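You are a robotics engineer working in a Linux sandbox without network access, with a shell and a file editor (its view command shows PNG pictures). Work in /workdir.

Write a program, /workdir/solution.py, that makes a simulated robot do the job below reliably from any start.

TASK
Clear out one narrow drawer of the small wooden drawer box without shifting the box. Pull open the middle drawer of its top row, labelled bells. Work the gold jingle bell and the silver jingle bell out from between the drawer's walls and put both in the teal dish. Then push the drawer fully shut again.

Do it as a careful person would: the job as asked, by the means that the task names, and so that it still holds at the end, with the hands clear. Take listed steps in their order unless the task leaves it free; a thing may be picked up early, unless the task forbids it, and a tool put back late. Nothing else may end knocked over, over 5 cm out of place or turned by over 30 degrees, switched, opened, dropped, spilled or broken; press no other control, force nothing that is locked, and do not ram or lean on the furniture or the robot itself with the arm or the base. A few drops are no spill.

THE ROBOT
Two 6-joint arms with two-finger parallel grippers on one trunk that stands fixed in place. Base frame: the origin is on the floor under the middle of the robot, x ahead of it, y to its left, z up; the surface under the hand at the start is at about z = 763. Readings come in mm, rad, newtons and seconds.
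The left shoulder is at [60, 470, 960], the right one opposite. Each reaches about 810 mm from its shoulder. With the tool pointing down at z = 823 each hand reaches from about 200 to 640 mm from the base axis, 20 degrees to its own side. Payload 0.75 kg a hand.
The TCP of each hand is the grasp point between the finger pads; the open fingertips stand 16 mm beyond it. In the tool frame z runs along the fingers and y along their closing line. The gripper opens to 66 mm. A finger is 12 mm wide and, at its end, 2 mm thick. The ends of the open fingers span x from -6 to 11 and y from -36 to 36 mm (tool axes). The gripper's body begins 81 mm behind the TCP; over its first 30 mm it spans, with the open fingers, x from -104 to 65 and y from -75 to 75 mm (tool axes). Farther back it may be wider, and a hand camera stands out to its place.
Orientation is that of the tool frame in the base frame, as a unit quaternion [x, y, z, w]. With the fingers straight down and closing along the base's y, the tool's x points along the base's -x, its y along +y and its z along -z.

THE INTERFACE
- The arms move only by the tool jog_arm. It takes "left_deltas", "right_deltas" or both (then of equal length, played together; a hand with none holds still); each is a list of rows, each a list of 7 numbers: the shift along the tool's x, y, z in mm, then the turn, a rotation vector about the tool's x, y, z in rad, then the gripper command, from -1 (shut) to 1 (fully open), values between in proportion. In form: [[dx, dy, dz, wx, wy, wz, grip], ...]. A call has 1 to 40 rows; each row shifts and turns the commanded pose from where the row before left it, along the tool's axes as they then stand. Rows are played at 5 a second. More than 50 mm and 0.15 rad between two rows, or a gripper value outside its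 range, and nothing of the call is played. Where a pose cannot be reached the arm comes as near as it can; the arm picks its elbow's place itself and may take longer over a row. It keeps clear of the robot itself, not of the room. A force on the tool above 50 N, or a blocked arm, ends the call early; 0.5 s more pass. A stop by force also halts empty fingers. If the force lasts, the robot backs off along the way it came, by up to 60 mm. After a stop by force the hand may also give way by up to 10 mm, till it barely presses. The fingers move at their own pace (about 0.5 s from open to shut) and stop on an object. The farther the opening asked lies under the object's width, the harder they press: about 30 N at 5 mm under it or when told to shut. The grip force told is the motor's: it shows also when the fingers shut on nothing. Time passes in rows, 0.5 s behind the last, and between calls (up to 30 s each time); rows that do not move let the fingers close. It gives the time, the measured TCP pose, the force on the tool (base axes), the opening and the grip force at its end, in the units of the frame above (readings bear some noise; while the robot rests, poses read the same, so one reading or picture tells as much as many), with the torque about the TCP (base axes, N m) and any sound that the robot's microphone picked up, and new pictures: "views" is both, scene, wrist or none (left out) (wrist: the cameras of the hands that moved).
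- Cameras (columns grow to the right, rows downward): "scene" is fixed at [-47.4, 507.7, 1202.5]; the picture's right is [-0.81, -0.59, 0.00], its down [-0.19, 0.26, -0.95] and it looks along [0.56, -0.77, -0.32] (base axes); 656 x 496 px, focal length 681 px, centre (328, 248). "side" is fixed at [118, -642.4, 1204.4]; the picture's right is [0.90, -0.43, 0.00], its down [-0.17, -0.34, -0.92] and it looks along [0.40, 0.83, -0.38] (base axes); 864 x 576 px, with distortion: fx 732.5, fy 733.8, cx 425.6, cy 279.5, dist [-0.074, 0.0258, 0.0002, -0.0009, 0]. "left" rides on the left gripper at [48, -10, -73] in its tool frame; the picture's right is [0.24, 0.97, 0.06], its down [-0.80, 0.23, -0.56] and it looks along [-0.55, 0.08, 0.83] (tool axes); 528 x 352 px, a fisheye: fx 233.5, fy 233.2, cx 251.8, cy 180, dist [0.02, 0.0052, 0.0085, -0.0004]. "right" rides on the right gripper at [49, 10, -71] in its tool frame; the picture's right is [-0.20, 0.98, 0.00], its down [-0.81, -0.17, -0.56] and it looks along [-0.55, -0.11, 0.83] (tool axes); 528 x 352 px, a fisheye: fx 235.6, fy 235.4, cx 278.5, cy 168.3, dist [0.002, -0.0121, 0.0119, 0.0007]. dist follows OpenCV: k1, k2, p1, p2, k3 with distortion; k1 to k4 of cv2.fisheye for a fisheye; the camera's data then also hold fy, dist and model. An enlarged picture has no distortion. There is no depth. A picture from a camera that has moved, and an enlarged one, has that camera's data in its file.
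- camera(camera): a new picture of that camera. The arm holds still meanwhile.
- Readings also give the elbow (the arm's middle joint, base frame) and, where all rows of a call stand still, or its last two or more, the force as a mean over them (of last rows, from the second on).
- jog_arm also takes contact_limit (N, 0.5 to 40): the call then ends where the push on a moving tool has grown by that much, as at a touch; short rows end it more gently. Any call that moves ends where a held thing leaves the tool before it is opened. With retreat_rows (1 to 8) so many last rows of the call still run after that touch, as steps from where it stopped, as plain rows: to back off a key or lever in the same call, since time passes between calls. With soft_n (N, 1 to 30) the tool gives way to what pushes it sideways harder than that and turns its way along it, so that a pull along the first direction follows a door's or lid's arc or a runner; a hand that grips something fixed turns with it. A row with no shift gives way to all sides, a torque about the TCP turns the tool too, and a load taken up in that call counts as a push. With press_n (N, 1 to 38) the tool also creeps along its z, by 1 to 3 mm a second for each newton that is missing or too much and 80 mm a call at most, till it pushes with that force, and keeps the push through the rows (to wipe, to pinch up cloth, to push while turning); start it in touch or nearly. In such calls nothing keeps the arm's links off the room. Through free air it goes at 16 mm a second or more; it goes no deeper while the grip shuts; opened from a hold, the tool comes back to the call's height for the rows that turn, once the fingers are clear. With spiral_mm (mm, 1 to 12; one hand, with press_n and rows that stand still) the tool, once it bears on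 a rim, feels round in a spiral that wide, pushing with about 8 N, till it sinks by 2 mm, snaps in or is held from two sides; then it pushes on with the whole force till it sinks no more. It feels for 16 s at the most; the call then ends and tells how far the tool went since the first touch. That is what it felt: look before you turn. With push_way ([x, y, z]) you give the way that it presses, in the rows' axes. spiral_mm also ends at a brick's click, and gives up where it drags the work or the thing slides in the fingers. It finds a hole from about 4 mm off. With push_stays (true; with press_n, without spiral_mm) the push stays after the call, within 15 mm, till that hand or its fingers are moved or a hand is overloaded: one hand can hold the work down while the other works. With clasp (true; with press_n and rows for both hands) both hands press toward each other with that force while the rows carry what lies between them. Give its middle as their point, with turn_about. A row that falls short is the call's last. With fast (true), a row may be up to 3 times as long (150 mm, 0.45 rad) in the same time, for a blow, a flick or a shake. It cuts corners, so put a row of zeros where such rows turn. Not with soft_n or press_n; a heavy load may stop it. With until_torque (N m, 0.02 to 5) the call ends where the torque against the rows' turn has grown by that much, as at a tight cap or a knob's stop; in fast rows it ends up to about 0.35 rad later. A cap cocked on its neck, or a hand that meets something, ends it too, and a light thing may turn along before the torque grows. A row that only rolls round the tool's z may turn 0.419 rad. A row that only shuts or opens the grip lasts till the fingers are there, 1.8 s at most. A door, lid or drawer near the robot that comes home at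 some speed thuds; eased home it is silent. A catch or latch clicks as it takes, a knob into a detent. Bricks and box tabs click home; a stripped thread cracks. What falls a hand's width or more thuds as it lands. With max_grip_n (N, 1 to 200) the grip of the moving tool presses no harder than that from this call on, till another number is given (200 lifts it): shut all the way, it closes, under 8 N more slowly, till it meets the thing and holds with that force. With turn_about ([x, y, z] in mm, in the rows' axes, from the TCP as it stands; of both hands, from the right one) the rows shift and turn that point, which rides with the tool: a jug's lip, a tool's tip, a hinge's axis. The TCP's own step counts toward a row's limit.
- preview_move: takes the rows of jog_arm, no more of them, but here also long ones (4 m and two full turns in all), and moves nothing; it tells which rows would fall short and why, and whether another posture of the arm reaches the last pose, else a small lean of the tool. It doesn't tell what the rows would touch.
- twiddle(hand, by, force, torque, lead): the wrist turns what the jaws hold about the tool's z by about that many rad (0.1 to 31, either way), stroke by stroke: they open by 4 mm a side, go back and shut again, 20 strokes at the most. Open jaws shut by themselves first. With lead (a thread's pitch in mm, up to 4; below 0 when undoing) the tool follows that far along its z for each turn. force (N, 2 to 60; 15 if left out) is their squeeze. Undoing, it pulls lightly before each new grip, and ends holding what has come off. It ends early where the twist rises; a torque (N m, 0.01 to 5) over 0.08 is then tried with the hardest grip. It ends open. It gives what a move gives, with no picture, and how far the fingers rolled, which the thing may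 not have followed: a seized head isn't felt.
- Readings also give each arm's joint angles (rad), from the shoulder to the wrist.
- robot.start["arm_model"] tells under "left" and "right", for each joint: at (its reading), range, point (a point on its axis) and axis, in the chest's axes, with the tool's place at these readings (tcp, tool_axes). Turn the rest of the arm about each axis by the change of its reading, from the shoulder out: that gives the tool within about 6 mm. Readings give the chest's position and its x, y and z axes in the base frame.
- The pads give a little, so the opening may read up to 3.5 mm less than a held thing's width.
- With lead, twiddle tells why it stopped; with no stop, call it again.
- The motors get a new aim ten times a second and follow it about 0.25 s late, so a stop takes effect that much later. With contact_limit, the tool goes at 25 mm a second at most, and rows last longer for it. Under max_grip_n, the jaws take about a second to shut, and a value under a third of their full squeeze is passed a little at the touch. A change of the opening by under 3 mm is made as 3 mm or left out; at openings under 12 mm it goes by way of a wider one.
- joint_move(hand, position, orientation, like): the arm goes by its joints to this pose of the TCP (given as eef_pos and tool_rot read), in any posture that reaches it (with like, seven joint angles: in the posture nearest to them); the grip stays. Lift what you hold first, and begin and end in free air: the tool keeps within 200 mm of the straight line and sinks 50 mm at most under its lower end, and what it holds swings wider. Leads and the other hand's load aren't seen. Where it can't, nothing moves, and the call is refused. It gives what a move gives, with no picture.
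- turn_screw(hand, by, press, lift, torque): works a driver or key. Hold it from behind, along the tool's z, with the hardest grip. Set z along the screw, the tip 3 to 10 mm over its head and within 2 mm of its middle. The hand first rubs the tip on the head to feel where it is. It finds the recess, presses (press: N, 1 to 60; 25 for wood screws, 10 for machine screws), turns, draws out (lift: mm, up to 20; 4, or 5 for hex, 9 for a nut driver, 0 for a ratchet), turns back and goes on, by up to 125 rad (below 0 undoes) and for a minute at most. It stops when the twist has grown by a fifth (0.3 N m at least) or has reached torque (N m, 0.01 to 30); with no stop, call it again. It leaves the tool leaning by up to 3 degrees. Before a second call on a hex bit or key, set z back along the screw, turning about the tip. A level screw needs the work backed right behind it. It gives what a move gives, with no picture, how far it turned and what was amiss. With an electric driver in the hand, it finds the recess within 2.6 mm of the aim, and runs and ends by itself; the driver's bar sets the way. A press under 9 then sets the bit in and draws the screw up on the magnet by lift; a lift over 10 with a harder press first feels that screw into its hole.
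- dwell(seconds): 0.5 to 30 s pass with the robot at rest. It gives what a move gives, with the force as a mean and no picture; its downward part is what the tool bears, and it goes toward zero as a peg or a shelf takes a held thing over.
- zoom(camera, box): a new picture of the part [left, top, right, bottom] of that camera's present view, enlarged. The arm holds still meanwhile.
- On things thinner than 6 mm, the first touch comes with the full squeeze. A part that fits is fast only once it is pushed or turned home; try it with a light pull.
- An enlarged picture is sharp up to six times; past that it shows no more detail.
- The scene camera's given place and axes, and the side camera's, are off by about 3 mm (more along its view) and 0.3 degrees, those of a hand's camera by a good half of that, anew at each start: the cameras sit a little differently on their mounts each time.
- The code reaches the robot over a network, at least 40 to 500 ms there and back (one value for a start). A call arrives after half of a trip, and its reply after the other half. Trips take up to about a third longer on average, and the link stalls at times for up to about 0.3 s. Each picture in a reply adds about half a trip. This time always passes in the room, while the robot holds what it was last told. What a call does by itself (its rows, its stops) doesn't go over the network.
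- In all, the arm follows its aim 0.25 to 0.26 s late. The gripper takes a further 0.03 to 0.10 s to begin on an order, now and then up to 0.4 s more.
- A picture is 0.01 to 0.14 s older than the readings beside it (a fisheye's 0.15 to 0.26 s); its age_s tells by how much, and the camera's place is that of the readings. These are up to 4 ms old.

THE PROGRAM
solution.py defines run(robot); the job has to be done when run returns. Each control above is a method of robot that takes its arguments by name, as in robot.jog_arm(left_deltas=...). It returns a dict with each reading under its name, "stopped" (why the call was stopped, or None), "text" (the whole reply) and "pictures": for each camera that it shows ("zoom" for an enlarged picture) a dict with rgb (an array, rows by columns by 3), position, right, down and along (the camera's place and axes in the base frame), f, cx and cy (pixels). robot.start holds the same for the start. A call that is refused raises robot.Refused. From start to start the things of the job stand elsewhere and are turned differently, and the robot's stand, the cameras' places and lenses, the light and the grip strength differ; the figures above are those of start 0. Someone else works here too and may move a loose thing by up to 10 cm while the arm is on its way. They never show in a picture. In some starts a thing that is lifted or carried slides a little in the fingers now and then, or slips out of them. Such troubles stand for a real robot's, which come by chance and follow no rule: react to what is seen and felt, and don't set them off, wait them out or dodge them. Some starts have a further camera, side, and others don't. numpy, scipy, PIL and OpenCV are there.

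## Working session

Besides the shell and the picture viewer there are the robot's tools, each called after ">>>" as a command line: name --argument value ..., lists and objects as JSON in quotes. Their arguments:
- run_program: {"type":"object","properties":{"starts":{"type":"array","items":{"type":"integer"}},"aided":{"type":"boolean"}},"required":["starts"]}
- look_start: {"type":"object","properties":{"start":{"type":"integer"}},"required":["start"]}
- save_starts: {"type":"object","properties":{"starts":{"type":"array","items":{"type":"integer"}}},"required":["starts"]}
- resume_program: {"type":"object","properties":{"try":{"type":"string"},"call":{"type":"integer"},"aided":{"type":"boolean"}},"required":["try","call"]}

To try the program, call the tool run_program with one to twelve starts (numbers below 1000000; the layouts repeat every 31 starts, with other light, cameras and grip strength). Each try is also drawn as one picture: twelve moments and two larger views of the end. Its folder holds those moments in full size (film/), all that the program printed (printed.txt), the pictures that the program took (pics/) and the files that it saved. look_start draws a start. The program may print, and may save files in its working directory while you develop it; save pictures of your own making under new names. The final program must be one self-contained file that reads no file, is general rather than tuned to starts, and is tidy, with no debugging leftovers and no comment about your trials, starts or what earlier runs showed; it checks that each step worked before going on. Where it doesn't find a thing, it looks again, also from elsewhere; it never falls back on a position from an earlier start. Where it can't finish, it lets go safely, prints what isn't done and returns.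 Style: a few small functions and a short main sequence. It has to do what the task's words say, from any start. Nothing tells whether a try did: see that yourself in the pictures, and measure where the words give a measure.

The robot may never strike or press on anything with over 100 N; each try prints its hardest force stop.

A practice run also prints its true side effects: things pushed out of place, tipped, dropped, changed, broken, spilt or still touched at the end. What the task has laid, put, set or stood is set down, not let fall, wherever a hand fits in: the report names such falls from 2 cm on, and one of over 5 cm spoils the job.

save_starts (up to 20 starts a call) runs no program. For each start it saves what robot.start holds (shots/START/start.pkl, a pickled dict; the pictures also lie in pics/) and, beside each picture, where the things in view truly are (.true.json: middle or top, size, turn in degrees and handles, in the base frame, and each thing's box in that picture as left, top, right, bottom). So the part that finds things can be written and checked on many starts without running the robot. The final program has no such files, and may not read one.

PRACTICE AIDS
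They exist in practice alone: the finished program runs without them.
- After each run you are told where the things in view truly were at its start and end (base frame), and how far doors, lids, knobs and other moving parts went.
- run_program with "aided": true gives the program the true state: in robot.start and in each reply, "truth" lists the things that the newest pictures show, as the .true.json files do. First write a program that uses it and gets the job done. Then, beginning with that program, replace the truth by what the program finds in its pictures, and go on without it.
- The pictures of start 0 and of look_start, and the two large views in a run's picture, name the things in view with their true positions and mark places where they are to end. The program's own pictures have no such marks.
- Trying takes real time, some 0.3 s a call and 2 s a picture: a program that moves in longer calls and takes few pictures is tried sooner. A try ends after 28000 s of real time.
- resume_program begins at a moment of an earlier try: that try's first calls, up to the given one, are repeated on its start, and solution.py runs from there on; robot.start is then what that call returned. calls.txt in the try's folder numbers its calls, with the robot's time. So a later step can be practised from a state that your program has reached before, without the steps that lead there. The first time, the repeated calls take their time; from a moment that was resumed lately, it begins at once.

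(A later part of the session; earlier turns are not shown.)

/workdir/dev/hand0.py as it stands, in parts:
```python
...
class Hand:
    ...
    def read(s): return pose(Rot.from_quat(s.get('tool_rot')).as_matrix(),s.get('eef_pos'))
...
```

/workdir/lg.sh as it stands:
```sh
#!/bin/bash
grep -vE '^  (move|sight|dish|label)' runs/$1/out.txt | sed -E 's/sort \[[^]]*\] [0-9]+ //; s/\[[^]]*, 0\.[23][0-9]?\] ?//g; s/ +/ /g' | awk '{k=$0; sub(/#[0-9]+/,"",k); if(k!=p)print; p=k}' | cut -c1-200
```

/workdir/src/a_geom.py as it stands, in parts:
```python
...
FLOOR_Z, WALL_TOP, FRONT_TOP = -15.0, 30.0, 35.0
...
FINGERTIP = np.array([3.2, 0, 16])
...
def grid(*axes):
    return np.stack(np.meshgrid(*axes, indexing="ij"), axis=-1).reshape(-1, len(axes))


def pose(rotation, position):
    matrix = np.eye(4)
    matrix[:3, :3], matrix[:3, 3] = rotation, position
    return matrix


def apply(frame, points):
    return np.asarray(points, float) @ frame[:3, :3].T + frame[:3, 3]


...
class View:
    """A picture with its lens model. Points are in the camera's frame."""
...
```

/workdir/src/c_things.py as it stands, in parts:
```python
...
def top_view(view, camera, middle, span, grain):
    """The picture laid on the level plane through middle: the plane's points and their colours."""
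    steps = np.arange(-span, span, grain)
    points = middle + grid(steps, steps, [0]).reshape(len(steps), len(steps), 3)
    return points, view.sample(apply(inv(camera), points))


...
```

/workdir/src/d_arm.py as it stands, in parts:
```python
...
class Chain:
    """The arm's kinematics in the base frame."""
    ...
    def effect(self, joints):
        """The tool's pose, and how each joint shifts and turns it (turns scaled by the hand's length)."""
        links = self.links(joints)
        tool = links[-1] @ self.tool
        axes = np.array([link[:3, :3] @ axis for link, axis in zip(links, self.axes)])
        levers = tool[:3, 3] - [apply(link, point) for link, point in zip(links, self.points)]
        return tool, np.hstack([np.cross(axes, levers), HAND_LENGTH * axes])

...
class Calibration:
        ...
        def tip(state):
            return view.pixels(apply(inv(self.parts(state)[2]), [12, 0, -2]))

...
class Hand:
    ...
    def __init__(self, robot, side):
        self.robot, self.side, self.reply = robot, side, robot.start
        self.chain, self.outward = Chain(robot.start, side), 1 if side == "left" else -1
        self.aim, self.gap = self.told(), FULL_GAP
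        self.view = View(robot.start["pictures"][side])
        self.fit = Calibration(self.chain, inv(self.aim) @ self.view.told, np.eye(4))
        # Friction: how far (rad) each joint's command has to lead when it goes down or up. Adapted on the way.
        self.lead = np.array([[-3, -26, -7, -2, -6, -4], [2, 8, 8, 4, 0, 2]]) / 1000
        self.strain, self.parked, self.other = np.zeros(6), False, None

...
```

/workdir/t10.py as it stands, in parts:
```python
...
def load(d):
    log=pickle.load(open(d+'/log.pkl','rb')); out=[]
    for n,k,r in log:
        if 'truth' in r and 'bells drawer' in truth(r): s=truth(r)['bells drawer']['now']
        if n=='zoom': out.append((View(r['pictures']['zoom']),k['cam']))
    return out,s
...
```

```bash
cd /workdir && cat > t21.py <<'E'
import pickle,glob,sys,numpy as np
from scipy.spatial.transform import Rotation
np.set_printoptions(suppress=True,precision=1,linewidth=200)
for d in sorted(glob.glob('runs/%s*'%(sys.argv[1] if len(sys.argv)>1 else ''))):
    try: log=pickle.load(open(d+'/log.pkl','rb'))
    except Exception: continue
    t={x['name']:x for x in log[0][2].get('truth',[])}
    if 'bells drawer' not in t: continue
    a=t['bells drawer']['axis']; R=Rotation.from_euler('z',np.arctan2(-a[1],-a[0])).as_matrix()
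    o=np.array(t['bells drawer']['handles'][0])+R@[15+t['bells drawer']['now'],0,0]
    for i,(n,k,r) in enumerate(log):
        b=[x for x in r.get('truth',[]) if x['name']=='jingle bell']; dr=[x for x in r.get('truth',[]) if x['name']=='bells drawer']
        if len(b)==2 and dr:
            print(d[5:],i,*[(np.array(x['centre'])-o)@R+[dr[0]['now'],0,0] for x in b],b[0].get('size'),b[1].get('size')); break
print(t['bells drawer'], t['small drawer box'])
E
python3 t21.py; ./lg.sh 013_start12 | grep -E '##|grip|Not|plan' | head -40
```

```text
005_start2 35 [27.3 23.5 -5. ] [55.4 -1.8 -5. ] [17.0, 17.0, 18.0] [17.0, 17.0, 18.0]
007_start20 31 [47.6 21.9 -4. ] [ 61.  -15.1  -4. ] [19.0, 19.0, 19.0] [19.0, 19.0, 19.0]
007_start26 30 [36.1 28.3 -6. ] [60.8 -4.5 -6. ] [16.0, 16.0, 17.0] [16.0, 16.0, 17.0]
007_start5 32 [33.9 21.6 -5. ] [ 62.5 -27.5  -5. ] [16.0, 16.0, 17.0] [16.0, 16.0, 17.0]
009_start20 56 [47.2 22.2 -4. ] [ 61.7 -14.9  -4. ] [19.0, 19.0, 19.0] [19.0, 19.0, 19.0]
009_start8 60 [40.  24.5 -5. ] [ 46.1 -14.1  -5. ] [16.0, 16.0, 17.0] [16.0, 16.0, 17.0]
011_start2 58 [56.5 29.9 -5. ] [56.8 -4.2 -5. ] [17.0, 17.0, 18.0] [17.0, 17.0, 18.0]
011_start26 67 [35.6 27.8 -6. ] [60.2 -5.  -6. ] [16.0, 16.0, 17.0] [16.0, 16.0, 17.0]
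012_start2 66 [28.4 20.2 -5. ] [56.6 -4.1 -5. ] [17.0, 17.0, 18.0] [17.0, 17.0, 18.0]
012_start26 65 [35.9 29.9 -6. ] [60.5 -2.9 -6. ] [16.0, 16.0, 17.0] [16.0, 16.0, 17.0]
013_start11 61 [93.6 20.  -5. ] [61.4 -6.3 -5. ] [17.0, 17.0, 18.0] [17.0, 17.0, 18.0]
013_start12 65 [42.8 21.5 -6. ] [ 55.1 -21.   -6. ] [17.0, 17.0, 18.0] [17.0, 17.0, 18.0]
013_start17 62 [ 36.1 -17.3  -5. ] [ 64.3 -26.5  -5. ] [16.0, 16.0, 17.0] [16.0, 16.0, 17.0]
013_start21 56 [48.9 17.2 -4. ] [ 59.4 -23.3  -4. ] [18.0, 18.0, 19.0] [18.0, 18.0, 19.0]
013_start25 62 [22.4  8.  -6. ] [62.3 -8.8 -6. ] [16.0, 16.0, 17.0] [16.0, 16.0, 17.0]
013_start29 58 [46.  16.3 -4. ] [ 45. -29.  -4.] [18.0, 18.0, 19.0] [18.0, 18.0, 19.0]
013_start30 65 [37.6 27.6 -5. ] [ 44.  -15.9  -5. ] [18.0, 18.0, 19.0] [18.0, 18.0, 19.0]
013_start4 60 [38.6 28.8 -5. ] [61.8 -7.6 -5. ] [18.0, 18.0, 19.0] [18.0, 18.0, 19.0]
{'name': 'bells drawer', 'centre': [598.0, -27.0, 852.0], 'handles': [[525.0, -28.0, 852.0]], 'moves': 'slides', 'axis': [-1.0, -0.02, 0.0], 'now': 0.0, 'shut_open': [0.0, 95.0]} {'name': 'small drawer box', 'centre': [608.0, -27.0, 831.0], 'size': [284.0, 135.0, 128.0], 'yaw': -89.0, 'tilt': 0, 'foot_top_z': [767.0, 895.0]}
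 grip 0 15.0 33.4
 grip 36 36.0 0.1
 plan left [-49.6 21.9 -7.2] merit -5.3 [ 9.1 -1.1 40.6 1.4 5.8] room 0.7
 plan left [-37.8 -21.2 -7.2] merit -1.7 [ 21.3 -9.9 -142.4 -0.9 5.2] room 6.0
 plan right [-49.6 21.9 -7.2] merit -2.8 [ 19.8 19.5 -54.2 0.8 5.2] room 4.6
 plan right [-37.8 -21.2 -7.2] merit -5.1 [ 13. -4.7 -42.9 1.3 4.4] room 2.4
 plan left [-137.4 -189. -72.2] merit -9.8 [49.2 4.2 -7.9 1.4 4.8] room -3.5
 plan left [-137.4 -189. -72.2] merit -12.0 [49. 4.3 -5.7 -0.9 4.2] room -4.9
 plan right [-137.4 -189. -72.2] merit -0.2 [ -21. 18.1 -145.6 0.8 4.2] room 6.7
 plan right [-137.4 -189. -72.2] merit -0.2 [ -6.3 -12.3 53.7 1.3 3.4] room 7.0
## grasp right [-49.6 21.9 -7.2] merit -2.8
 grip 0 15.2 33.2
 plan right [-137.4 -189. -72.2] merit -0.2 [ -21. 18.1 -145.6 0.8 4.2] room 6.7
 grip 27 27.2 0.0
 plan left [-36.8 -21.4 -7.2] merit -1.8 [ 21.5 -8.5 -142.5 -0.9 5. ] room 6.1
 plan right [-36.8 -21.4 -7.2] merit -5.1 [ 13.4 -5.6 -42.9 1.4 4.3] room 2.6
 plan left [-108.4 -190. -72.2] merit -26.0 [50. 2.8 -3.6 -0.9 4. ] room -4.1
 plan right [-108.4 -190. -72.2] merit -0.6 [ 5.2 11.4 -136.6 1.4 3.3] room 5.3
## grasp left [-36.8 -21.4 -7.2] merit -1.8
 grip 0 15.2 32.8
 plan left [-108.4 -190. -72.2] merit -26.0 [50. 2.8 -3.6 -0.9 4. ] room -4.1
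 plan left [-45.4 0. -7.2] merit -2.2 [ 14.5 -9. -138.1 -0.9 4. ] room 2.7
 grip 27 27.2 0.1
 plan left [-45. 2.6 -7.2] merit -1.3 [ 15.1 -11.8 42.4 0.5 5.9] room 6.0
 plan right [-45. 2.6 -7.2] merit -1.8 [ 17.8 16.5 -47.7 0.7 5.8] room 5.9
 plan left [-108.4 -191. -72.2] merit -28.8 [49.9 -1.8 2.4 0.6 4.9] room -4.0
 plan right [-108.4 -191. -72.2] merit -1.2 [ -12.9 9. -144.7 0.7 4.8] room 4.2
## grasp right [-45. 2.6 -7.2] merit -1.8
 grip 0 15.2 32.7
 plan right [-108.4 -191. -72.2] merit -1.2 [ -12.8 9. -144.6 0.8 4.8] room 4.2
 grip 27 27.2 0.0
 grip 0 15.0 33.3
 grip 36 36.0 0.2
```

```bash
cd /workdir && ls runs/013_start11/pics | tr '\n' ' ' | sed 's/[0-9a-z_]*\.json//g'; cat cat.py
```

```text
 000_left.png  000_right.png  000_scene.png  000_side.png  003_left.png  006_left.png  008_left.png  011_left.png  013_left.png  015_left.png  018_left.png  021_left.png  025_right.png  027_right.png  029_right.png  032_right.png  034_right.png  037_right.png  039_right.png  053_right.png  076_right.png  080_left.png  084_right.png  086_right.png  088_right.png  089_zoom.png  092_right.png  093_zoom.png  095_right.png  096_zoom.png  098_right.png  099_zoom.png  102_right.png  117_right.png  119_right.png  128_right.png  130_right.png  131_zoom.png  133_right.png  134_zoom.png  136_right.png  137_zoom.png  140_right.png  141_zoom.png  143_right.png  144_zoom.png  146_right.png  147_zoom.png  150_right.png  151_zoom.png  153_right.png  154_zoom.png import sys, cv2, numpy as np, os
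# cat.py out cols height files...
out,cols,H=sys.argv[1],int(sys.argv[2]),int(sys.argv[3])
ims=[]
for f in sys.argv[4:]:
    im=cv2.imread(f); im=cv2.resize(im,(int(im.shape[1]*H/im.shape[0]),H),interpolation=cv2.INTER_AREA if H<im.shape[0] else cv2.INTER_CUBIC)
    cv2.putText(im,os.path.basename(f)[:-4],(3,14),0,0.5,(0,0,255),1); ims.append(im)
rows=[np.hstack(ims[i:i+cols]) for i in range(0,len(ims),cols)]
W=max(r.shape[1] for r in rows)
cv2.imwrite(out,np.vstack([np.pad(r,((0,0),(0,W-r.shape[1]),(0,0))) for r in rows]))
```

```bash
cd /workdir && P=runs/013_start11/pics; python3 cat.py v/a.png 3 340 $P/076_right.png $P/080_left.png $P/095_right.png $P/096_zoom.png $P/099_zoom.png $P/151_zoom.png; python3 - <<'E'
import pickle
for d in ('011_start2','012_start2','005_start2','013_start25','013_start17'):
    log=pickle.load(open(f'/workdir/runs/{d}/log.pkl','rb'))
    prev=None
    for i,(n,k,r) in enumerate(log[:85]):
        b=[(x['centre'],x['yaw'],x['tilt']) for x in r.get('truth',[]) if x['name']=='jingle bell']
        if b and b!=prev: print(d,i,n,b)
        prev=b or prev
E
```

```text
011_start2 58 camera [([445.0, 71.0, 837.0], -34.0, 0), ([448.0, 37.0, 837.0], 36.0, 0)]
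012_start2 59 camera [([447.0, 37.0, 837.0], 36.0, 0)]
012_start2 66 camera [([417.0, 59.0, 837.0], -35.0, 0), ([447.0, 37.0, 837.0], 36.0, 0)]
005_start2 34 camera [([455.0, 40.0, 837.0], 36.0, 0)]
005_start2 35 jog_arm [([425.0, 63.0, 837.0], -36.0, 0), ([455.0, 40.0, 837.0], 36.0, 0)]
013_start25 56 camera [([513.0, -19.0, 837.0], -97.0, 0)]
013_start25 62 camera [([472.0, -5.0, 837.0], -33.0, 0), ([513.0, -19.0, 837.0], -97.0, 0)]
013_start25 64 camera [([513.0, -19.0, 837.0], -97.0, 0)]
013_start25 69 camera [([472.0, -5.0, 837.0], -33.0, 0), ([513.0, -19.0, 837.0], -97.0, 0)]
013_start17 44 camera [([469.0, 758.0, 839.0], 56.0, 0)]
013_start17 60 camera [([465.0, 757.0, 839.0], 57.0, 0)]
013_start17 62 camera [([436.0, 763.0, 839.0], -76.0, 0), ([465.0, 757.0, 839.0], 57.0, 0)]
013_start17 82 jog_arm [([437.0, 763.0, 839.0], -76.0, 0), ([465.0, 757.0, 839.0], 57.0, 0)]
013_start17 83 jog_arm [([437.0, 763.0, 856.0], -76.0, 0), ([465.0, 757.0, 839.0], 57.0, 0)]
013_start17 84 jog_arm [([437.0, 765.0, 909.0], -76.0, 0), ([465.0, 757.0, 839.0], 57.0, 0)]
```

View /workdir/v/a.png

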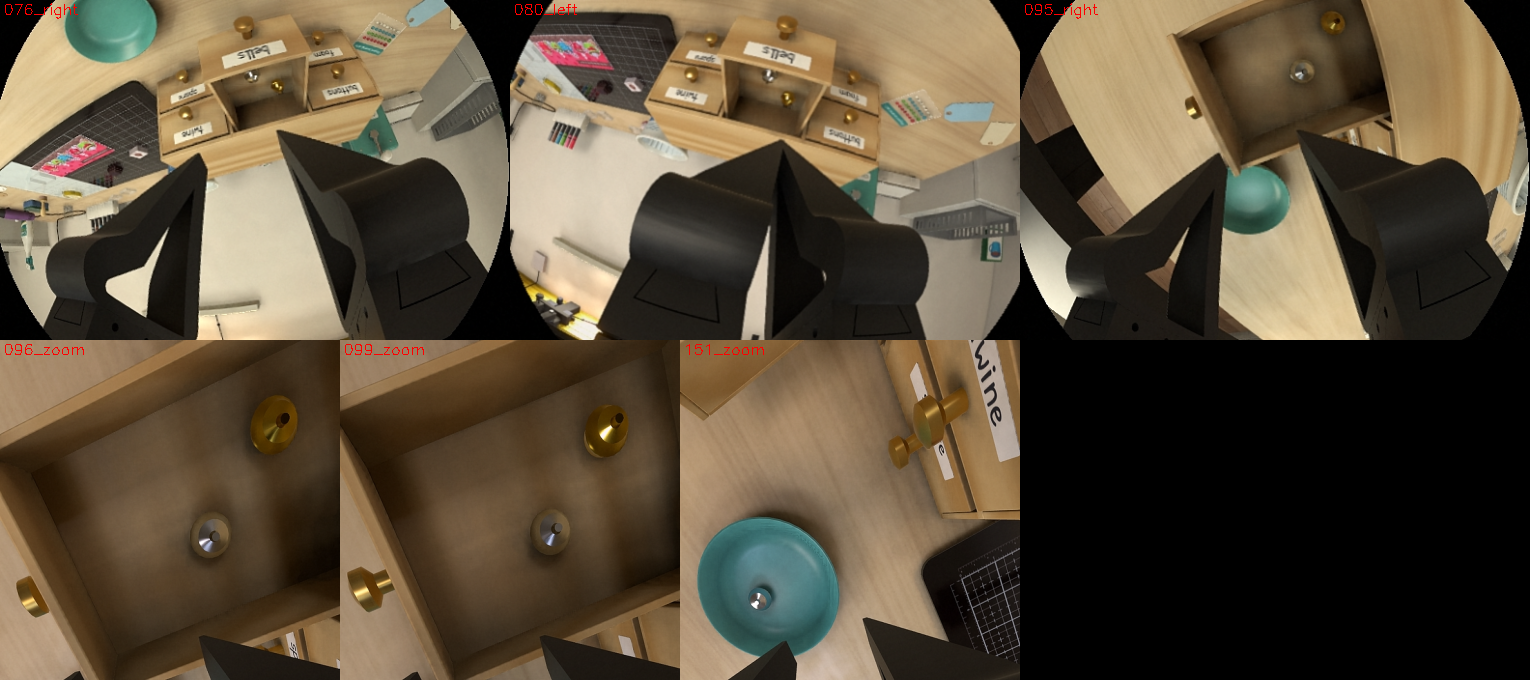

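```bash
cd /workdir
cat > lib.py <<'E'
import glob,pickle,numpy as np
src=''.join(open(f).read() for f in sorted(glob.glob('/workdir/src/*.py')))
exec(src)
np.set_printoptions(suppress=True,precision=1,linewidth=250)
def truth(r): return {x['name']:x for x in r.get('truth',[])}
def true_box(r):
    t=truth(r); a=t['bells drawer']['axis']
    R=Rotation.from_euler('z',np.arctan2(-a[1],-a[0])).as_matrix()
    return pose(R,np.array(t['bells drawer']['handles'][0])+R@[15+t['bells drawer']['now'],0,0])
def load(n): return pickle.load(open(f'/workdir/runs/{n}/log.pkl','rb'))
E
cat > t22.py <<'E'
from lib import *
log=load('013_start11'); ims=[]
for i,(n,k,r) in enumerate(log):
    if n=='zoom' and 76<i<82:
        v=View(r['pictures']['zoom']); p,c=top_view(v,k['cam'],np.array([-10,0,FLOOR_Z]),60,0.25)
        c=np.clip(c*2,0,255).astype(np.uint8)[...,::-1].copy()
        for x in range(-60,50,10): cv2.putText(c,'- %d'%x,(0,int((x+70)*4)+4),0,0.4,(0,0,255),1)
        ims.append(c); print(k['cam'][:3,3])
cv2.imwrite('v/a.png',np.hstack(ims))
E
python3 t22.py
```

```text
[-57.3  11.5 148.1]
[-81.2 -12.7 146.3]
```

View /workdir/v/a.png

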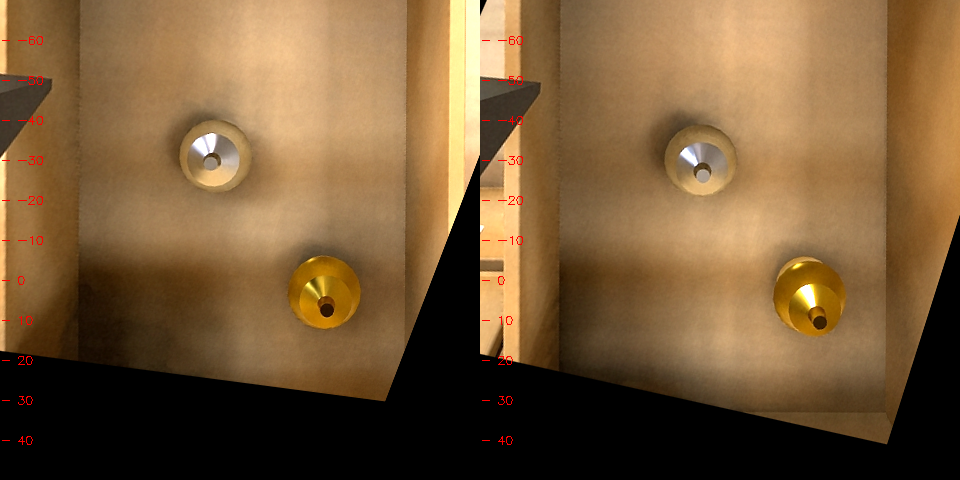

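```bash
cd /workdir && cat > t23.py <<'E'
from lib import *
import sys
for name in sys.argv[1:]:
    log=load(name); B=inv(true_box(log[0][2])); prev=None; print(name)
    for i,(n,k,r) in enumerate(log):
        t=truth(r)
        if 'small drawer box' not in t: continue
        b=t['small drawer box']; d=t.get('bells drawer',{})
        cur=(tuple(b['centre']),b['yaw'],b['tilt'])
        if cur!=prev:
            side='left' if 'left_deltas' in k else 'right'
            print(' ',i,n,side,len(k.get(side+'_deltas',[])),'box',apply(B,b['centre']),b['yaw'],b['tilt'],'slide',d.get('now'),'goal',k['goal'][:3,3] if 'goal' in k else '','F',r[side+'_ft_force'])
        prev=cur
E
python3 t23.py 013_start17 013_start12 013_start29 013_start4 013_start25; grep -n -A14 'grip 0 15' runs/013_start17/out.txt | head -16 | cut -c1-170
```

```text
013_start17
  0 start right 0 box [ 68.6   0.8 -20. ] -84.0 0 slide 0.0 goal  F [0.6, 0.9, -0.3]
  37 jog_arm left 22 box [ 65.6   1.1 -19. ] -84.0 1 slide 79.0 goal [-99.6   0.    7.6] F [11.8, 14.9, 1.9]
  38 jog_arm left 14 box [ 62.6   1.4 -18. ] -83.0 2 slide 89.9 goal [-113.2    0.     7.6] F [12.1, 13.2, -0.4]
  39 jog_arm left 4 box [ 64.6   1.2 -19. ] -83.0 1 slide 90.0 goal [-115.3   -2.4    3.9] F [3.3, 3.0, 0.0]
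  40 jog_arm left 2 box [ 64.6   1.2 -20. ] -83.0 0 slide 90.0 goal  F [2.7, 4.6, 0.2]
  52 jog_arm left 4 box [ 63.6   1.3 -20. ] -83.0 1 slide 90.0 goal [-108.1    0.2    7.1] F [4.3, 10.1, 7.2]
  53 jog_arm left 2 box [ 63.5   0.3 -19. ] -83.0 1 slide 90.0 goal [-108.4    0.     7.6] F [5.5, 4.0, 7.0]
  54 jog_arm left 7 box [ 60.5   0.7 -18. ] -82.0 2 slide 94.4 goal [-114.3    0.     7.6] F [11.9, 14.8, 0.2]
  55 jog_arm left 4 box [ 61.5   0.6 -19. ] -82.0 1 slide 94.4 goal [-116.5   -0.8    3. ] F [-0.8, -1.1, -0.2]
  56 jog_arm left 2 box [ 60.5   0.7 -20. ] -82.0 0 slide 94.3 goal  F [-0.1, -0.2, -2.2]
  151 jog_arm left 2 box [ 60.4  -0.3 -20. ] -82.0 0 slide 94.0 goal  F [-1.2, -2.9, -1.2]
  152 jog_arm left 4 box [ 59.4  -0.2 -20. ] -82.0 1 slide 94.0 goal [-111.5   -1.     8.1] F [5.1, 6.6, 5.5]
  153 jog_arm left 21 box [ 60.4  -0.3 -20. ] -82.0 0 slide 19.2 goal [-33.6   0.    7.6] F [-13.1, -12.5, 20.6]
  155 jog_arm left 4 box [ 60.5   0.7 -20. ] -82.0 0 slide -0.0 goal [-17.6  -0.7   7.4] F [-5.2, -3.3, 1.9]
  156 jog_arm left 2 box [ 61.5   0.6 -20. ] -82.0 0 slide 0.0 goal  F [-2.9, -3.3, 2.0]
013_start12
  0 start right 0 box [ 68.1  -0.3 -21. ] -88.0 0 slide 0.0 goal  F [-0.7, 0.5, -0.3]
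  215 jog_arm left 2 box [ 67.   -1.3 -21. ] -87.0 0 slide 92.6 goal  F [1.0, -5.9, 2.1]
  218 jog_arm left 19 box [ 68.9  -3.4 -21. ] -87.0 0 slide -0.0 goal [-15.6  -0.    7.6] F [-20.4, 26.6, 6.0]
013_start29
  0 start right 0 box [ 68.6  -0.8 -21. ] -96.0 0 slide 0.0 goal  F [0.2, -0.1, -0.7]
  34 jog_arm right 5 box [ 67.7  -1.9 -21. ] -97.0 0 slide 0.0 goal [  39.5 -105.6   61.3] F [1.1, -0.1, 6.1]
  45 jog_arm left 2 box [ 67.8  -2.9 -21. ] -97.0 0 slide 0.1 goal  F [8.5, -6.6, -0.2]
  48 jog_arm left 19 box [ 66.7  -2.  -21. ] -97.0 0 slide 95.0 goal [-117.3   -0.     7.6] F [16.0, -16.0, -1.6]
  53 jog_arm right 5 box [ 66.8  -3.  -21. ] -97.0 0 slide 95.0 goal [  38.4 -106.    61.6] F [-0.8, -1.1, 1.9]
013_start4
  0 start right 0 box [ 68.   -0.7 -21. ] -89.0 0 slide 0.0 goal  F [-0.1, -0.4, -0.2]
  35 jog_arm left 4 box [ 67.    0.4 -21. ] -89.0 0 slide 0.0 goal [ 41.  103.3  62.5] F [20.1, -15.8, 17.7]
  41 jog_arm right 2 box [ 67.    0.4 -21. ] -88.0 0 slide 0.2 goal  F [4.3, 5.9, -0.3]
  153 jog_arm right 2 box [ 67.    0.4 -21. ] -89.0 0 slide 93.3 goal  F [0.9, -0.7, 0.4]
  156 jog_arm right 15 box [ 67.    1.4 -21. ] -89.0 0 slide -0.0 goal [-17.8  -0.    7.6] F [-19.2, -25.0, 4.1]
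013_start25
  0 start right 0 box [ 68.2   0.2 -21. ] -86.0 0 slide 0.0 goal  F [-0.8, -0.6, -0.5]
  43 jog_arm right 2 box [ 68.1  -0.8 -21. ] -86.0 0 slide 0.1 goal  F [2.2, 1.6, 0.4]
  46 jog_arm right 25 box [ 67.1  -0.7 -21. ] -86.0 0 slide 95.0 goal [-120.3    0.     7.6] F [18.2, 21.3, -3.9]
  159 jog_arm right 22 box [ 67.2   0.3 -21. ] -86.0 0 slide 17.3 goal [-32.1   0.    7.6] F [-17.0, -19.1, 6.7]
36:  grip 0 15.1 30.8
37-  move l [-19.1   0.1   8.3] err [ 0.1  0.3 -0.4] F [ 9.9 11.2  7.7] gap 15.1 t 67.2 # 36
38-   TRUTH #36 bell [58.5  0.9  0. ] 0.0 sort [-105.3 -179.1  -72. ] 0 smal [ 68.6   0.8 -20. ] 0
39-  move l [-99.6   0.    7.6] err [-1.3 -0.2 -1.6] F [11.8 14.9  1.9] gap 15.1 t 72.3 # 37
40-   TRUTH #37 bell [-23.    0.9   0. ] 79.0 sort [-105.3 -179.1  -72. ] 0 smal [ 65.6   1.1 -19. ] 1
41-  move l [-113.2    0.     7.6] err [-2.1 -2.4 -3.7] F [12.1 13.2 -0.4] gap 15.1 t 75.8 # 38
42-   TRUTH #38 bell [-37.2  -0.6  -1. ] 89.9 sort [-105.3 -179.1  -72. ] 0 smal [ 62.6   1.4 -18. ] 2
43-  move l [-115.3   -2.4    3.9] err [ 2.2 -0.1  2.8] F [3.3 3.  0. ] gap 15.1 t 77.3 # 39
44-  grip 36 36.1 0.0
45-  move l [-138.4   -3.1   16.4] err [ 0.8 -2.7  0.8] F [ 7.9 11.2 -8.6] gap 36.1 t 80.4 # 41
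46-  move l [-137.6   -5.8  107.2] err [-1.6 -2.2  0.2] F [  0.7  -0.6 -10. ] gap 36.1 t 82.1 # 42
47-   TRUTH #42 bell [-35.2  -0.8   0. ] 90.0 sort [-105.3 -179.1  -72. ] 0 smal [ 64.6   1.2 -20. ] 0
48-  move l [-146.    19.   126.7] err [-1.  -1.   0.7] F [ -6.2 -12.9  -2.7] gap 36.1 t 84.0 # 43
49-  sight 91 True chi 8 jump [3.1 3.1 0.1] box [479.3 790.4 842.8] zeros [  2.1  -1.6   7.6 -28.7  18.7 -16.2] mount [ 0.2 -1.3  1.5]
50-  label contrast 0.48 slide 89.3
--
```

```bash
cd /workdir && cat runs/013_*/out.txt | grep '^  dish' | awk '{print $2}' | sort | uniq -c | awk '{printf "%s:%s ", $2,$1}'; echo; cat > t24.py <<'E'
from lib import *
import sys
# errors of the moves in take_bell, and true grasp offsets
for d in sorted(glob.glob('runs/%s*'%sys.argv[1])):
    log=load(d[5:]); out=[]
    for i,(n,k,r) in enumerate(log):
        if k.get('step')==3: out.append('%d%s'%(i,(k['tool']-k['goal'])[:3,3]))
    print(d[5:],*out[:7])
E
python3 t24.py 013; grep -c STOP runs/013_*/out.txt; python3 - <<'E'
import sys; sys.path.insert(0,'/workdir')
from lib import *
import re,collections
c=collections.Counter()
for d in sorted(glob.glob('/workdir/runs/013*')):
    for i,(n,k,r) in enumerate(load(d.split('/')[-1])):
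        for l in r.get('text','').split('\n'):
            if not re.match(r'^(t:|left_|right_|chest|truth)',l): c[re.sub(r'[-0-9.]+','N',l)[:110]]+=1
for k,v in c.most_common(12): print(v,k)
E
```

```text
0.22:1 0.23:1 0.25:2 0.32:1 0.34:2 0.35:2 0.37:1 0.50:1 0.51:1 0.54:2 0.55:1 0.56:1 0.57:2 0.58:1 0.59:3 0.60:1 0.62:1 0.63:1 0.64:2 0.65:2 0.66:2 0.67:1 0.71:1 0.83:1 0.84:1 0.85:3 0.86:36 0.87:10 
013_start11 89[2.  3.3 2. ] 90[1.4 2.6 1.1] 91[-0.5  1.   1. ]
013_start12 93[0.5 0.3 2.2] 94[1.  1.4 0.9] 134[-0.5 -0.9  1.8] 170[1.7 0.5 1.1] 171[2.8 2.  0.9] 172[2.6 1.8 0.9] 173[1.2 1.  1.7]
013_start17 81[ 0.1 -0.3 -0.3] 116[-2.1 -2.1  1. ] 117[-2.  -2.   0.8] 118[-1.9 -2.1  0.8] 119[-1.9 -2.   0.8]
013_start21 84[0.7 1.3 1.6] 119[ 1.5 -0.2  2. ] 120[ 1.3 -0.5  1.7] 152[1.4 0.3 1.7] 186[-0.3  1.8  1.6] 187[0.8 1.  1.6] 218[ 1.2 -1.8  2.2]
013_start25 84[ 0.7 -0.6  1.5] 118[ 1. -1.  1.]
013_start29 88[2.4 1.8 1.1] 89[3.4 1.8 1.1] 90[3.4 1.7 1.1] 91[3.6 1.6 1.1] 125[ 0.2 -0.1  1. ] 159[ 0.1 -1.3  1.1] 192[ 1.2 -0.4  2.3]
013_start30 87[ 0.9 -0.4  1.4] 122[1.3 0.3 2. ]
013_start4 82[0.1 0.3 1.2] 115[-0.7  2.4  1. ] 116[-1.3  0.6  0.9]
runs/013_start11/out.txt:0
runs/013_start12/out.txt:0
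runs/013_start17/out.txt:0
runs/013_start21/out.txt:0
runs/013_start25/out.txt:0
runs/013_start29/out.txt:0
runs/013_start30/out.txt:0
runs/013_start4/out.txt:0
750 left joints allow a turn about the tool's z of: [N, N]
556 right joints allow a turn about the tool's z of: [N, N]
410 taken
146 N times; it has an f, cx and cy of its own
```

```bash
cd /workdir && cat > t25.py <<'E'
from lib import *
import sys
log=load(sys.argv[1])
for i in range(int(sys.argv[2]),int(sys.argv[3])):
    n,k,r=log[i]
    if 'q' in k: print(i,'st',k['step'],'want',((k['q']-k['first'])*1000).round(0),'lead',(k['lead']*1000).round(1),'miss',((k['q']-k['reached'])*1000).round(1),'err',(k['tool']-k['goal'])[:3,3])
E
python3 t25.py 013_start17 110 120; python3 t25.py 013_start29 82 92; python3 t25.py 013_start11 84 92; python3 t25.py 013_start12 165 174
```

```text
111 st 12 want [  24.   92.    3.   25. -104.  -24.] lead [ 1.1  6.3 -8.1 -6.3 -6.  -3.1] miss [ 2.5  2.7 -9.6 -8.6  1.6  4.9] err [-2.  -1.3 -1.2]
112 st 5 want [ 11.  38. -11.  -1. -33.  -0.] lead [  2.1   7.3  -8.1 -10.   -5.4   1.6] miss [-2.1  3.  -7.2 -2.5 -1.6 -0.4] err [-1.3 -2.6 -0.7]
113 st 5 want [-2.  3. -7. -2. -2. -0.] lead [ -2.4   8.5  -8.1 -11.2  -6.    1.6] miss [-1.9  1.1 -8.7 -3.7  1.5  1.4] err [-1.4 -2.6 -1.9]
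114 st 5 want [-2.  1. -9. -4.  2.  1.] lead [ -2.4  -7.4  -8.1 -11.2   0.8   1.6] miss [-1.1  0.4 -5.6 -0.7 -1.2  2.5] err [-1.4 -1.8 -1.5]
115 st 5 want [-1.  0. -6. -1. -1.  2.] lead [ -0.6  -7.4  -8.1 -10.   -2.6   4.3] miss [-1.8  1.2 -3.4  0.7 -1.9 -0.9] err [-0.7 -1.6 -0.5]
116 st 3 want [  4.  29.  -7.   7. -27.  -5.] lead [ 1.3  8.5 -8.1 -8.7 -6.  -1.1] miss [  1.1   5.   -4.   -4.5 -11.7   2.5] err [-2.1 -2.1  1. ]
117 st 3 want [  1.   5.  -4.  -4. -12.   3.] lead [ -0.6  10.5  -8.1 -11.2  -8.4   4.3] miss [  1.2   4.3  -3.5  -4.5 -11.5   2.6] err [-2.  -2.   0.8]
118 st 3 want [  1.   4.  -4.  -5. -12.   3.] lead [ -0.6  10.5  -8.1 -11.2  -8.4   4.3] miss [  1.    4.1  -3.2  -4.4 -11.6   2.4] err [-1.9 -2.1  0.8]
119 st 3 want [  1.   4.  -3.  -4. -12.   2.] lead [ -0.6  10.5  -8.1 -11.2  -8.4   4.3] miss [  1.2   3.9  -2.8  -4.4 -11.8   2.5] err [-1.9 -2.   0.8]
83 st 12 want [  23.   55.   42.    8. -107.   -7.] lead [ 1.2  3.9  7.4 -1.4 -6.9 -1.5] miss [-1.6 -3.6  9.2  6.6 -4.8 -7.1] err [ 0.6 -0.1  0.3]
84 st 5 want [  7.  24.   7.   8. -31.  -7.] lead [ 0.6  2.4  9.8 -1.4 -8.8 -1.5] miss [ -0.   -9.   10.2   7.1 -11.   -7.3] err [-0.2  1.4 -2.8]
85 st 5 want [ -0.  -9.  10.   7. -11.  -7.] lead [ -0.7 -24.4   9.8  -1.4 -11.2  -1.5] miss [ -0.2 -10.2   7.8   4.4   0.4  -5.8] err [ 1.   0.3 -3.9]
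86 st 5 want [ -0. -10.   8.   4.   0.  -6.] lead [ -0.7 -24.4   9.8  -1.4  -3.3  -1.5] miss [-0.1 -8.1 -9.1  2.7  7.7 -0.4] err [-1.   1.2 -7.8]
87 st 5 want [-0. -8. -9.  3.  8. -0.] lead [ -0.7 -24.4  -5.2  -1.4   4.4   1. ] miss [-0.2 -7.6  7.4  4.1 -8.4 -4.6] err [-0.5  0.8 -2.7]
88 st 3 want [  6.  15.   2.   5. -26.  -4.] lead [  0.6   0.    7.4  -1.4 -11.1  -1.6] miss [ 3.  -4.3 12.8  5.6 -7.1 -2.8] err [2.4 1.8 1.1]
89 st 3 want [ 3. -4. 13.  6. -7. -3.] lead [  0.6 -24.4   7.4  -1.4 -13.5  -1.6] miss [ 3.5 -4.2 12.2  6.2 -2.1 -2.9] err [3.4 1.8 1.1]
90 st 3 want [ 3. -4. 12.  6. -2. -3.] lead [  0.6 -24.4   7.4  -1.4 -14.3  -1.6] miss [ 3.3 -4.5 12.9  6.3 -2.4 -3.2] err [3.4 1.7 1.1]
91 st 3 want [ 3. -5. 13.  6. -2. -3.] lead [  0.6 -24.4   7.4  -1.4 -14.3  -1.6] miss [ 3.4 -3.4 10.8  6.   0.6 -3.9] err [3.6 1.6 1.1]
84 st 12 want [ -1.  70.   7.  -4. -78.   1.] lead [ -1.1   8.6 -10.9  -2.1  -7.7  -2.1] miss [-1.6 -4.4 17.   0.6 -2.  -0.2] err [1.5 2.7 3. ]
85 st 5 want [ -3.  26.  10.   1. -26.  -0.] lead [-3.1  6.8  7.4 -0.5 -8.6 -3.7] miss [ -2.5 -12.5  11.2   4.8  -8.2  -0. ] err [-0.7  0.2 -4.2]
86 st 5 want [ -3. -12.  11.   5.  -8.  -0.] lead [ -3.1 -29.5   7.4   1.2 -11.   -3.7] miss [ -0.8 -14.1  15.8  -3.8  -9.2   3.4] err [-0.6  1.1 -3.8]
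87 st 5 want [ -1. -14.  16.  -4.  -9.   3.] lead [ -1.1 -29.5   7.4  -2.1 -11.   -2.1] miss [ -0.7 -11.1   3.    0.1   4.6   5.2] err [-0.   0.6 -5.6]
88 st 5 want [ -1. -11.   3.   0.   5.   5.] lead [ -1.1 -29.5   8.7  -1.3   2.9  -2.1] miss [ -1.3 -11.3   2.7   2.5 -12.9   3.1] err [-2.4 -1.9 -6.6]
89 st 3 want [ -2.  14.  -7.   2. -29.   3.] lead [-3.1  4.4 -8.5 -0.4 -9.1 -2.1] miss [-2.3 -9.9 24.5  2.8 -4.  -2. ] err [2.  3.3 2. ]
90 st 3 want [ -2. -10.  24.   3.  -4.  -2.] lead [ -3.1 -29.5   8.7  -0.4 -10.7  -5.2] miss [-2.3 -4.3 10.5  2.8  4.4 -2.2] err [1.4 2.6 1.1]
91 st 3 want [-2. -4. 10.  3.  4. -2.] lead [ -3.1 -31.2  11.1  -0.4   0.5  -5.2] miss [-2.   1.9 -0.7  0.9  1.3 -2.9] err [-0.5  1.   1. ]
166 st 25.0 want [ -112.   207.  -396.   295.   267. -3349.] lead [ 3.5  9.6 -4.8 -3.9  3.5  2.6] miss [ -4.1 -10.3  15.2   4.2 -15.1  -6.3] err [-1.8  1.1 -2. ]
168 st 12 want [ 22.  94. -33.   3. -79.  -1.] lead [ 3.9  7.2 -2.4 -2.2 -5.8  6.9] miss [ -0.7  -8.7  16.6   2.7 -11.   -8. ] err [ 0.2  0.4 -0.4]
169 st 5 want [  8.  33. -15.   2. -23.  -3.] lead [ 3.7  4.8  0.  -2.2 -8.2  0.2] miss [ -0.3  -6.8  16.    2.1 -10.9  -4.8] err [0.3 0.3 0.6]
170 st 3 want [  6.  27. -14.   1. -17.  -0.] lead [  3.5   2.4   2.4  -7.2 -10.6   2.4] miss [ -0.9 -12.8  30.    9.1 -16.1  -7.6] err [1.7 0.5 1.1]
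171 st 3 want [ -1. -13.  30.   9. -16.  -8.] lead [  2.5 -22.    6.5  -2.2 -10.6   0.2] miss [ -0.8 -12.5  26.4   5.1  -2.6  -6.8] err [2.8 2.  0.9]
172 st 3 want [ -1. -13.  26.   5.  -3.  -7.] lead [  2.5 -22.    6.5  -2.2 -11.7   0.2] miss [ -0.8 -10.2  21.7   4.8  -0.5  -6. ] err [2.6 1.8 0.9]
173 st 3 want [ -1. -10.  22.   5.  -0.  -6.] lead [  2.5 -22.    6.5  -2.2  -5.3   0.2] miss [ -0.7 -12.4  30.5   4.5 -17.1  -6.6] err [1.2 1.  1.7]
```

```bash
cd /workdir && cat > t26.py <<'E'
from lib import *
import sys
D=[]
for d in sorted(glob.glob('runs/01[23]*')):
    log=load(d[5:])
    for side in ('left','right'):
        ch=Chain(log[0][2],side); rows=[]
        for i,(n,k,r) in enumerate(log):
            if 'q' in k and side+'_deltas' in k:
                g=k['goal']; tip=apply(g,FINGERTIP)
                contact=(k['step']==3) or (tip[0]>0 and tip[2]<55) or (r[side+'_grasp_force']>5 and 13<r[side+'_finger_gap']<16 and abs(tip[1])<4 and tip[2]<3 and g[0,2]>0.7) or tip[2]<-72
                tool,eff=ch.effect(k['q'])
                rows.append(dict(i=i,way=k['way'],lead=k['lead'],miss=k['q']-k['reached'],moved=k['way']*(k['reached']-k['first'])>0.005,eff=eff,tool=tool,contact=contact,step=k['step'],q=k['q'],first=k['first']))
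        if rows: D.append((d[5:],side,rows))
pickle.dump(D,open('v/moves.pkl','wb'))
prior=np.array([[-3, -26, -7, -2, -6, -4], [2, 8, 8, 4, 0, 2]]) / 1000
def feats(r):
    Ji=inv(r['eff'].T); p=r['tool'][:3,3]-[330,0,1040]
    S=np.array([[0,p[2],-p[1]],[-p[2],0,p[0]],[p[1],-p[0],0]])
    T=np.block([[np.eye(3),S],[np.zeros((3,3)),200*np.eye(3)]])
    return np.hstack([np.diag(r['way']<0),np.diag(r['way']>0),Ji@T])
for name,side,rows in D:
    rows=[r for r in rows if not r['contact']]
    if len(rows)<40: continue
    A=np.vstack([feats(r)[r['moved']] for r in rows]); y=np.concatenate([(r['lead']+r['miss'])[r['moved']] for r in rows]); jj=np.concatenate([np.arange(6)[r['moved']] for r in rows])
    out=[]
    for n in (12,18):
        x=np.linalg.lstsq(A[:,:n],y,rcond=None)[0]; res=y-A[:,:n]@x
        out.append(np.array([res[jj==j].std() for j in range(6)])*1000)
    print(name,side[0],*out,'E',x[12:15],x[15:]*1000,'mid',(x[:6]+x[6:12])*500,'half',(x[6:12]-x[:6])*500)
E
python3 t26.py
```

```text
012_start2 l [5.1 8.9 5.1 6.8 4.4 6.3] [3.3 6.9 4.3 3.7 4.1 4.8] E [ 0.1 -0.2 -8.3] [12.4 13.7 -4.1] mid [  0.7 -17.2  -1.8  -6.2   3.3   5.5] half [ 1.6 14.   6.5  4.5  2.2  3.5]
012_start2 r [5.1 9.6 6.3 5.5 5.3 4.6] [3.7 8.1 5.4 3.8 5.2 4.1] E [-0.  -0.1 -9. ] [-9.1 16.3  2.1] mid [  1.8 -20.7  -7.3  -9.4  -1.5   4.9] half [ 1.  16.8  7.7  1.3  2.8  2.7]
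012_start26 r [ 3.7 12.6 12.9  4.8  6.4  5.9] [ 3.5 10.5  9.   3.6  5.3  4.9] E [-0.5 -0.9 -7.5] [-6.7 15.2 -0.5] mid [  0.7 -18.8  -9.7  -6.2   0.6  -0. ] half [ 1.1 17.1  6.   1.4  2.4  1. ]
013_start11 r [3.5 8.6 7.3 3.5 5.7 4.7] [3.  7.9 6.8 3.4 4.9 4.7] E [-0.2 -0.4 -7.4] [-9.5  7.9  3.7] mid [ -1.6 -19.7  -6.6   2.1   1.3  -0.8] half [ 1.8 17.4  6.8  1.1  3.7  1.7]
013_start12 l [ 5.4 12.5 11.7  5.9  8.4  6.5] [ 4.5 10.5  7.7  4.   5.6  5.8] E [-0.5  0.8 -8.1] [ 8.8 18.1  3.1] mid [  0.8 -17.8  -9.2 -12.2   0.4   0.7] half [ 0.4 15.9  4.2  2.2  3.7  1.4]
013_start12 r [ 5.1 11.6  9.6  5.5  7.2  5.3] [3.1 9.9 7.5 3.1 5.4 3.8] E [ -0.2  -0.4 -10. ] [-12.3  16.8   0.8] mid [  2.5 -20.5 -11.6  -5.7   2.6   4.8] half [ 1.1 18.   7.6  2.5  2.2  3.5]
013_start17 l [2.2 6.3 4.6 6.3 4.5 5.6] [2.  5.3 4.2 4.8 4.  5.3] E [-0.1  0.2 -4. ] [3.9 9.5 0.1] mid [ -0.  -12.3  -6.    0.7  -1.8  -2.4] half [ 2.  15.5  8.   3.8  4.4  3.2]
013_start21 l [ 3.5 10.7 11.   7.2  6.4  6.7] [ 2.9  9.5 11.1  4.1  6.3  4.9] E [ 0.3 -0.5 -8.6] [ 6.1 24.2 -0.9] mid [  3.9 -25.4  -6.5 -13.8  -0.8   2.2] half [ 1.8 19.9  4.8  1.9  5.   1.4]
013_start21 r [8.4 7.9 9.3 5.4 6.3 8.2] [3.9 7.6 7.4 2.7 5.7 3.8] E [ -0.1  -0.1 -11.8] [-20.   15.1  -1.7] mid [ -0.1 -16.3 -10.5  -3.2   0.5   0.1] half [ 1.4 11.9  8.   2.5  3.8  2.8]
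013_start25 r [4.1 8.8 7.5 4.3 5.1 5.7] [2.3 8.1 6.7 3.2 4.6 4.5] E [ 0.2  0.3 -9.2] [-9.8 15.6  1. ] mid [  0.7 -20.   -9.1  -4.8  -0.1   2. ] half [ 2.  17.3  7.4  2.5  4.4  2.3]
013_start29 l [ 2.4 13.1 15.3  8.5  9.3  6.2] [2.2 9.3 9.8 5.8 6.5 6.4] E [ -0.7   1.3 -12.3] [17.6 15.6 -4.1] mid [ -1.8 -27.3 -16.6   5.8   4.4   0.5] half [ 2.7 19.3  7.9  1.1  4.1  1.9]
013_start29 r [5.8 8.1 7.7 6.7 5.9 6.9] [3.1 7.2 4.8 4.2 4.8 4.9] E [ -0.5  -0.9 -14.2] [-21.3  15.9   5.3] mid [  0.5 -17.6 -13.1   1.8   3.3   4.4] half [ 1.8 12.9 11.3  2.1  4.7  3.1]
013_start30 r [4.  8.  8.3 5.6 5.9 6.1] [2.5 7.3 7.7 4.7 5.  5.1] E [ 0.   0.1 -8.1] [-10.1  11.8  -0. ] mid [  1.  -20.6  -7.8  -6.    1.5   2.2] half [ 2.1 18.5  5.6  1.2  4.7  3. ]
013_start4 r [2.6 7.7 7.6 4.5 6.6 5.3] [2.  6.4 7.2 3.4 6.  4.6] E [-0.2 -0.3 -7.4] [-8.8 11.8  4. ] mid [  0.7 -17.5  -6.8  -0.7   0.4   2.5] half [ 2.3 16.9  9.5  2.3  4.5  2.9]
```

```bash
cd /workdir && cat > t27.py <<'E'
from lib import *
D=pickle.load(open('v/moves.pkl','rb'))
import matplotlib; matplotlib.use('Agg'); import matplotlib.pyplot as plt
fig,ax=plt.subplots(3,4,figsize=(16,9))
sel=[d for d in D if (d[0],d[1]) in (('013_start29','left'),('013_start21','left'),('013_start12','right'),('013_start17','left'))]
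for c,(name,side,rows) in enumerate(sel):
    rows=[r for r in rows if not r['contact']]
    for k,j in enumerate((1,2,4)):
        R=[r for r in rows if r['moved'][j]]
        sp=np.array([(r['q']-r['first'])[j]/(1+int(max(norm(r['eff'][:,:3].T@(r['q']-r['first']))/r['step'],abs(r['q']-r['first']).max()/0.12))) for r in R])
        y=np.array([(r['lead']+r['miss'])[j] for r in R])*1000
        s=ax[k,c].scatter(np.sign(sp)*np.sqrt(abs(sp)),y,c=[r['eff'][j,2] for r in R],s=12,cmap='jet'); plt.colorbar(s); ax[k,c].set_title(f'{name} J{j+1}'); ax[k,c].grid()
plt.tight_layout(); plt.savefig('v/a.png',dpi=80)
E
python3 t27.py 2>&1 | tail -3
```

```text
    import matplotlib; matplotlib.use('Agg'); import matplotlib.pyplot as plt
    ^^^^^^^^^^^^^^^^^
ModuleNotFoundError: No module named 'matplotlib'
```

View /workdir/v/a.png

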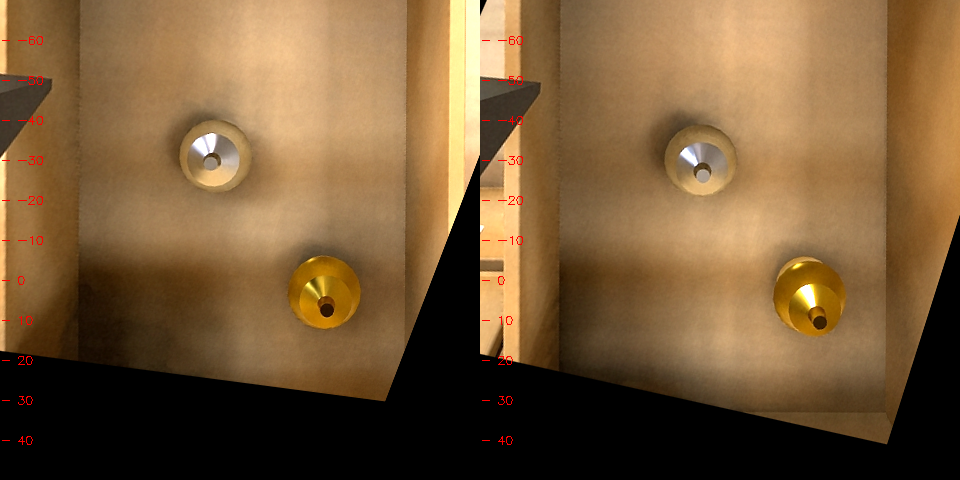

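```bash
cd /workdir && cat > t27.py <<'E'
from lib import *
D=pickle.load(open('v/moves.pkl','rb'))
def Efeat(r):
    Ji=inv(r['eff'].T); p=r['tool'][:3,3]-[330,0,1040]
    S=np.array([[0,p[2],-p[1]],[-p[2],0,p[0]],[p[1],-p[0],0]])
    return Ji@np.block([[np.eye(3),S],[np.zeros((3,3)),200*np.eye(3)]])
def speed(r): return (r['q']-r['first'])/(1+int(max(norm(r['eff'][:,:3].T@(r['q']-r['first']))/r['step'],abs(r['q']-r['first']).max()/0.12)))
F={'way':lambda r:np.hstack([np.eye(6),np.diag(r['way'])]),'E':Efeat,'grav':lambda r:np.diag(r['eff'][:,2]/500),'gfric':lambda r:np.diag(r['way']*abs(r['eff'][:,2])/500),
   'speed':lambda r:np.diag(speed(r)*10),'q':lambda r:np.diag(r['q']),'elb':lambda r:np.eye(6)*r['q'][2],'elbfr':lambda r:np.diag(r['way'])*r['q'][1]}
for keys in (['way'],['way','E'],['way','grav'],['way','E','grav'],['way','E','speed'],['way','E','gfric'],['way','E','grav','gfric'],['way','E','grav','gfric','speed'],list(F)):
    S=[];X=[]
    for name,side,rows in D:
        rows=[r for r in rows if not r['contact']]
        if len(rows)<70: continue
        A=np.vstack([np.hstack([F[k](r) for k in keys])[r['moved']] for r in rows]); y=np.concatenate([(r['lead']+r['miss'])[r['moved']] for r in rows]); jj=np.concatenate([np.arange(6)[r['moved']] for r in rows])
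        x=np.linalg.lstsq(A,y,rcond=1e-6)[0]; res=y-A@x; S.append([res[jj==j].std() for j in range(6)]); X.append(x)
    print(keys,np.mean(S,0)*1000)
    if len(keys)==5: print(np.median(X,0).reshape(-1,6)*1000); print(np.std(X,0).reshape(-1,6)*1000)
E
python3 t27.py
```

```text
['way'] [3.3 9.9 9.9 6.1 6.3 6. ]
['way', 'E'] [2.6 8.3 8.1 4.4 5.3 5.2]
['way', 'grav'] [3.3 5.3 9.7 6.  5.9 6. ]
['way', 'E', 'grav'] [2.3 4.6 7.9 3.8 5.1 4.8]
['way', 'E', 'speed'] [2.2 6.7 7.8 4.2 5.1 5. ]
['way', 'E', 'gfric'] [2.3 5.8 7.9 4.2 5.2 5. ]
['way', 'E', 'grav', 'gfric'] [2.2 4.4 7.7 3.8 5.1 4.7]
['way', 'E', 'grav', 'gfric', 'speed'] [2.2 4.3 7.6 3.7 5.  4.6]
[[     0.1      5.7    -10.1     -1.9      0.2     -1. ]
 [     2.5     11.3      7.3      1.       3.9      1.2]
 [   104.6    593.7 -10234.7     -4.5     15.5     -0.7]
 [     0.      29.4     -4.5     21.9     11.6 -27731.4]
 [    -0.       8.5     -2.5     -0.6     -4.1   5446.2]
 [     0.7     -2.6      3.6      3.       1.4      1.9]]
[[    1.5     4.3    24.7     5.7     1.9     1.1]
 [    0.3     2.8    34.3     0.6     1.4     0.9]
 [  484.4   764.9  3080.5    13.4     2.7     1.6]
 [    0.      3.     36.8     4.4    13.1 43638.9]
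 [    0.      2.8    49.2     7.1    10.  62381.7]
 [    2.3     2.      4.6     1.5     3.8     1.2]]
['way', 'E', 'grav', 'gfric', 'speed', 'q', 'elb', 'elbfr'] [2.1 4.1 7.4 3.5 4.9 4.5]
```

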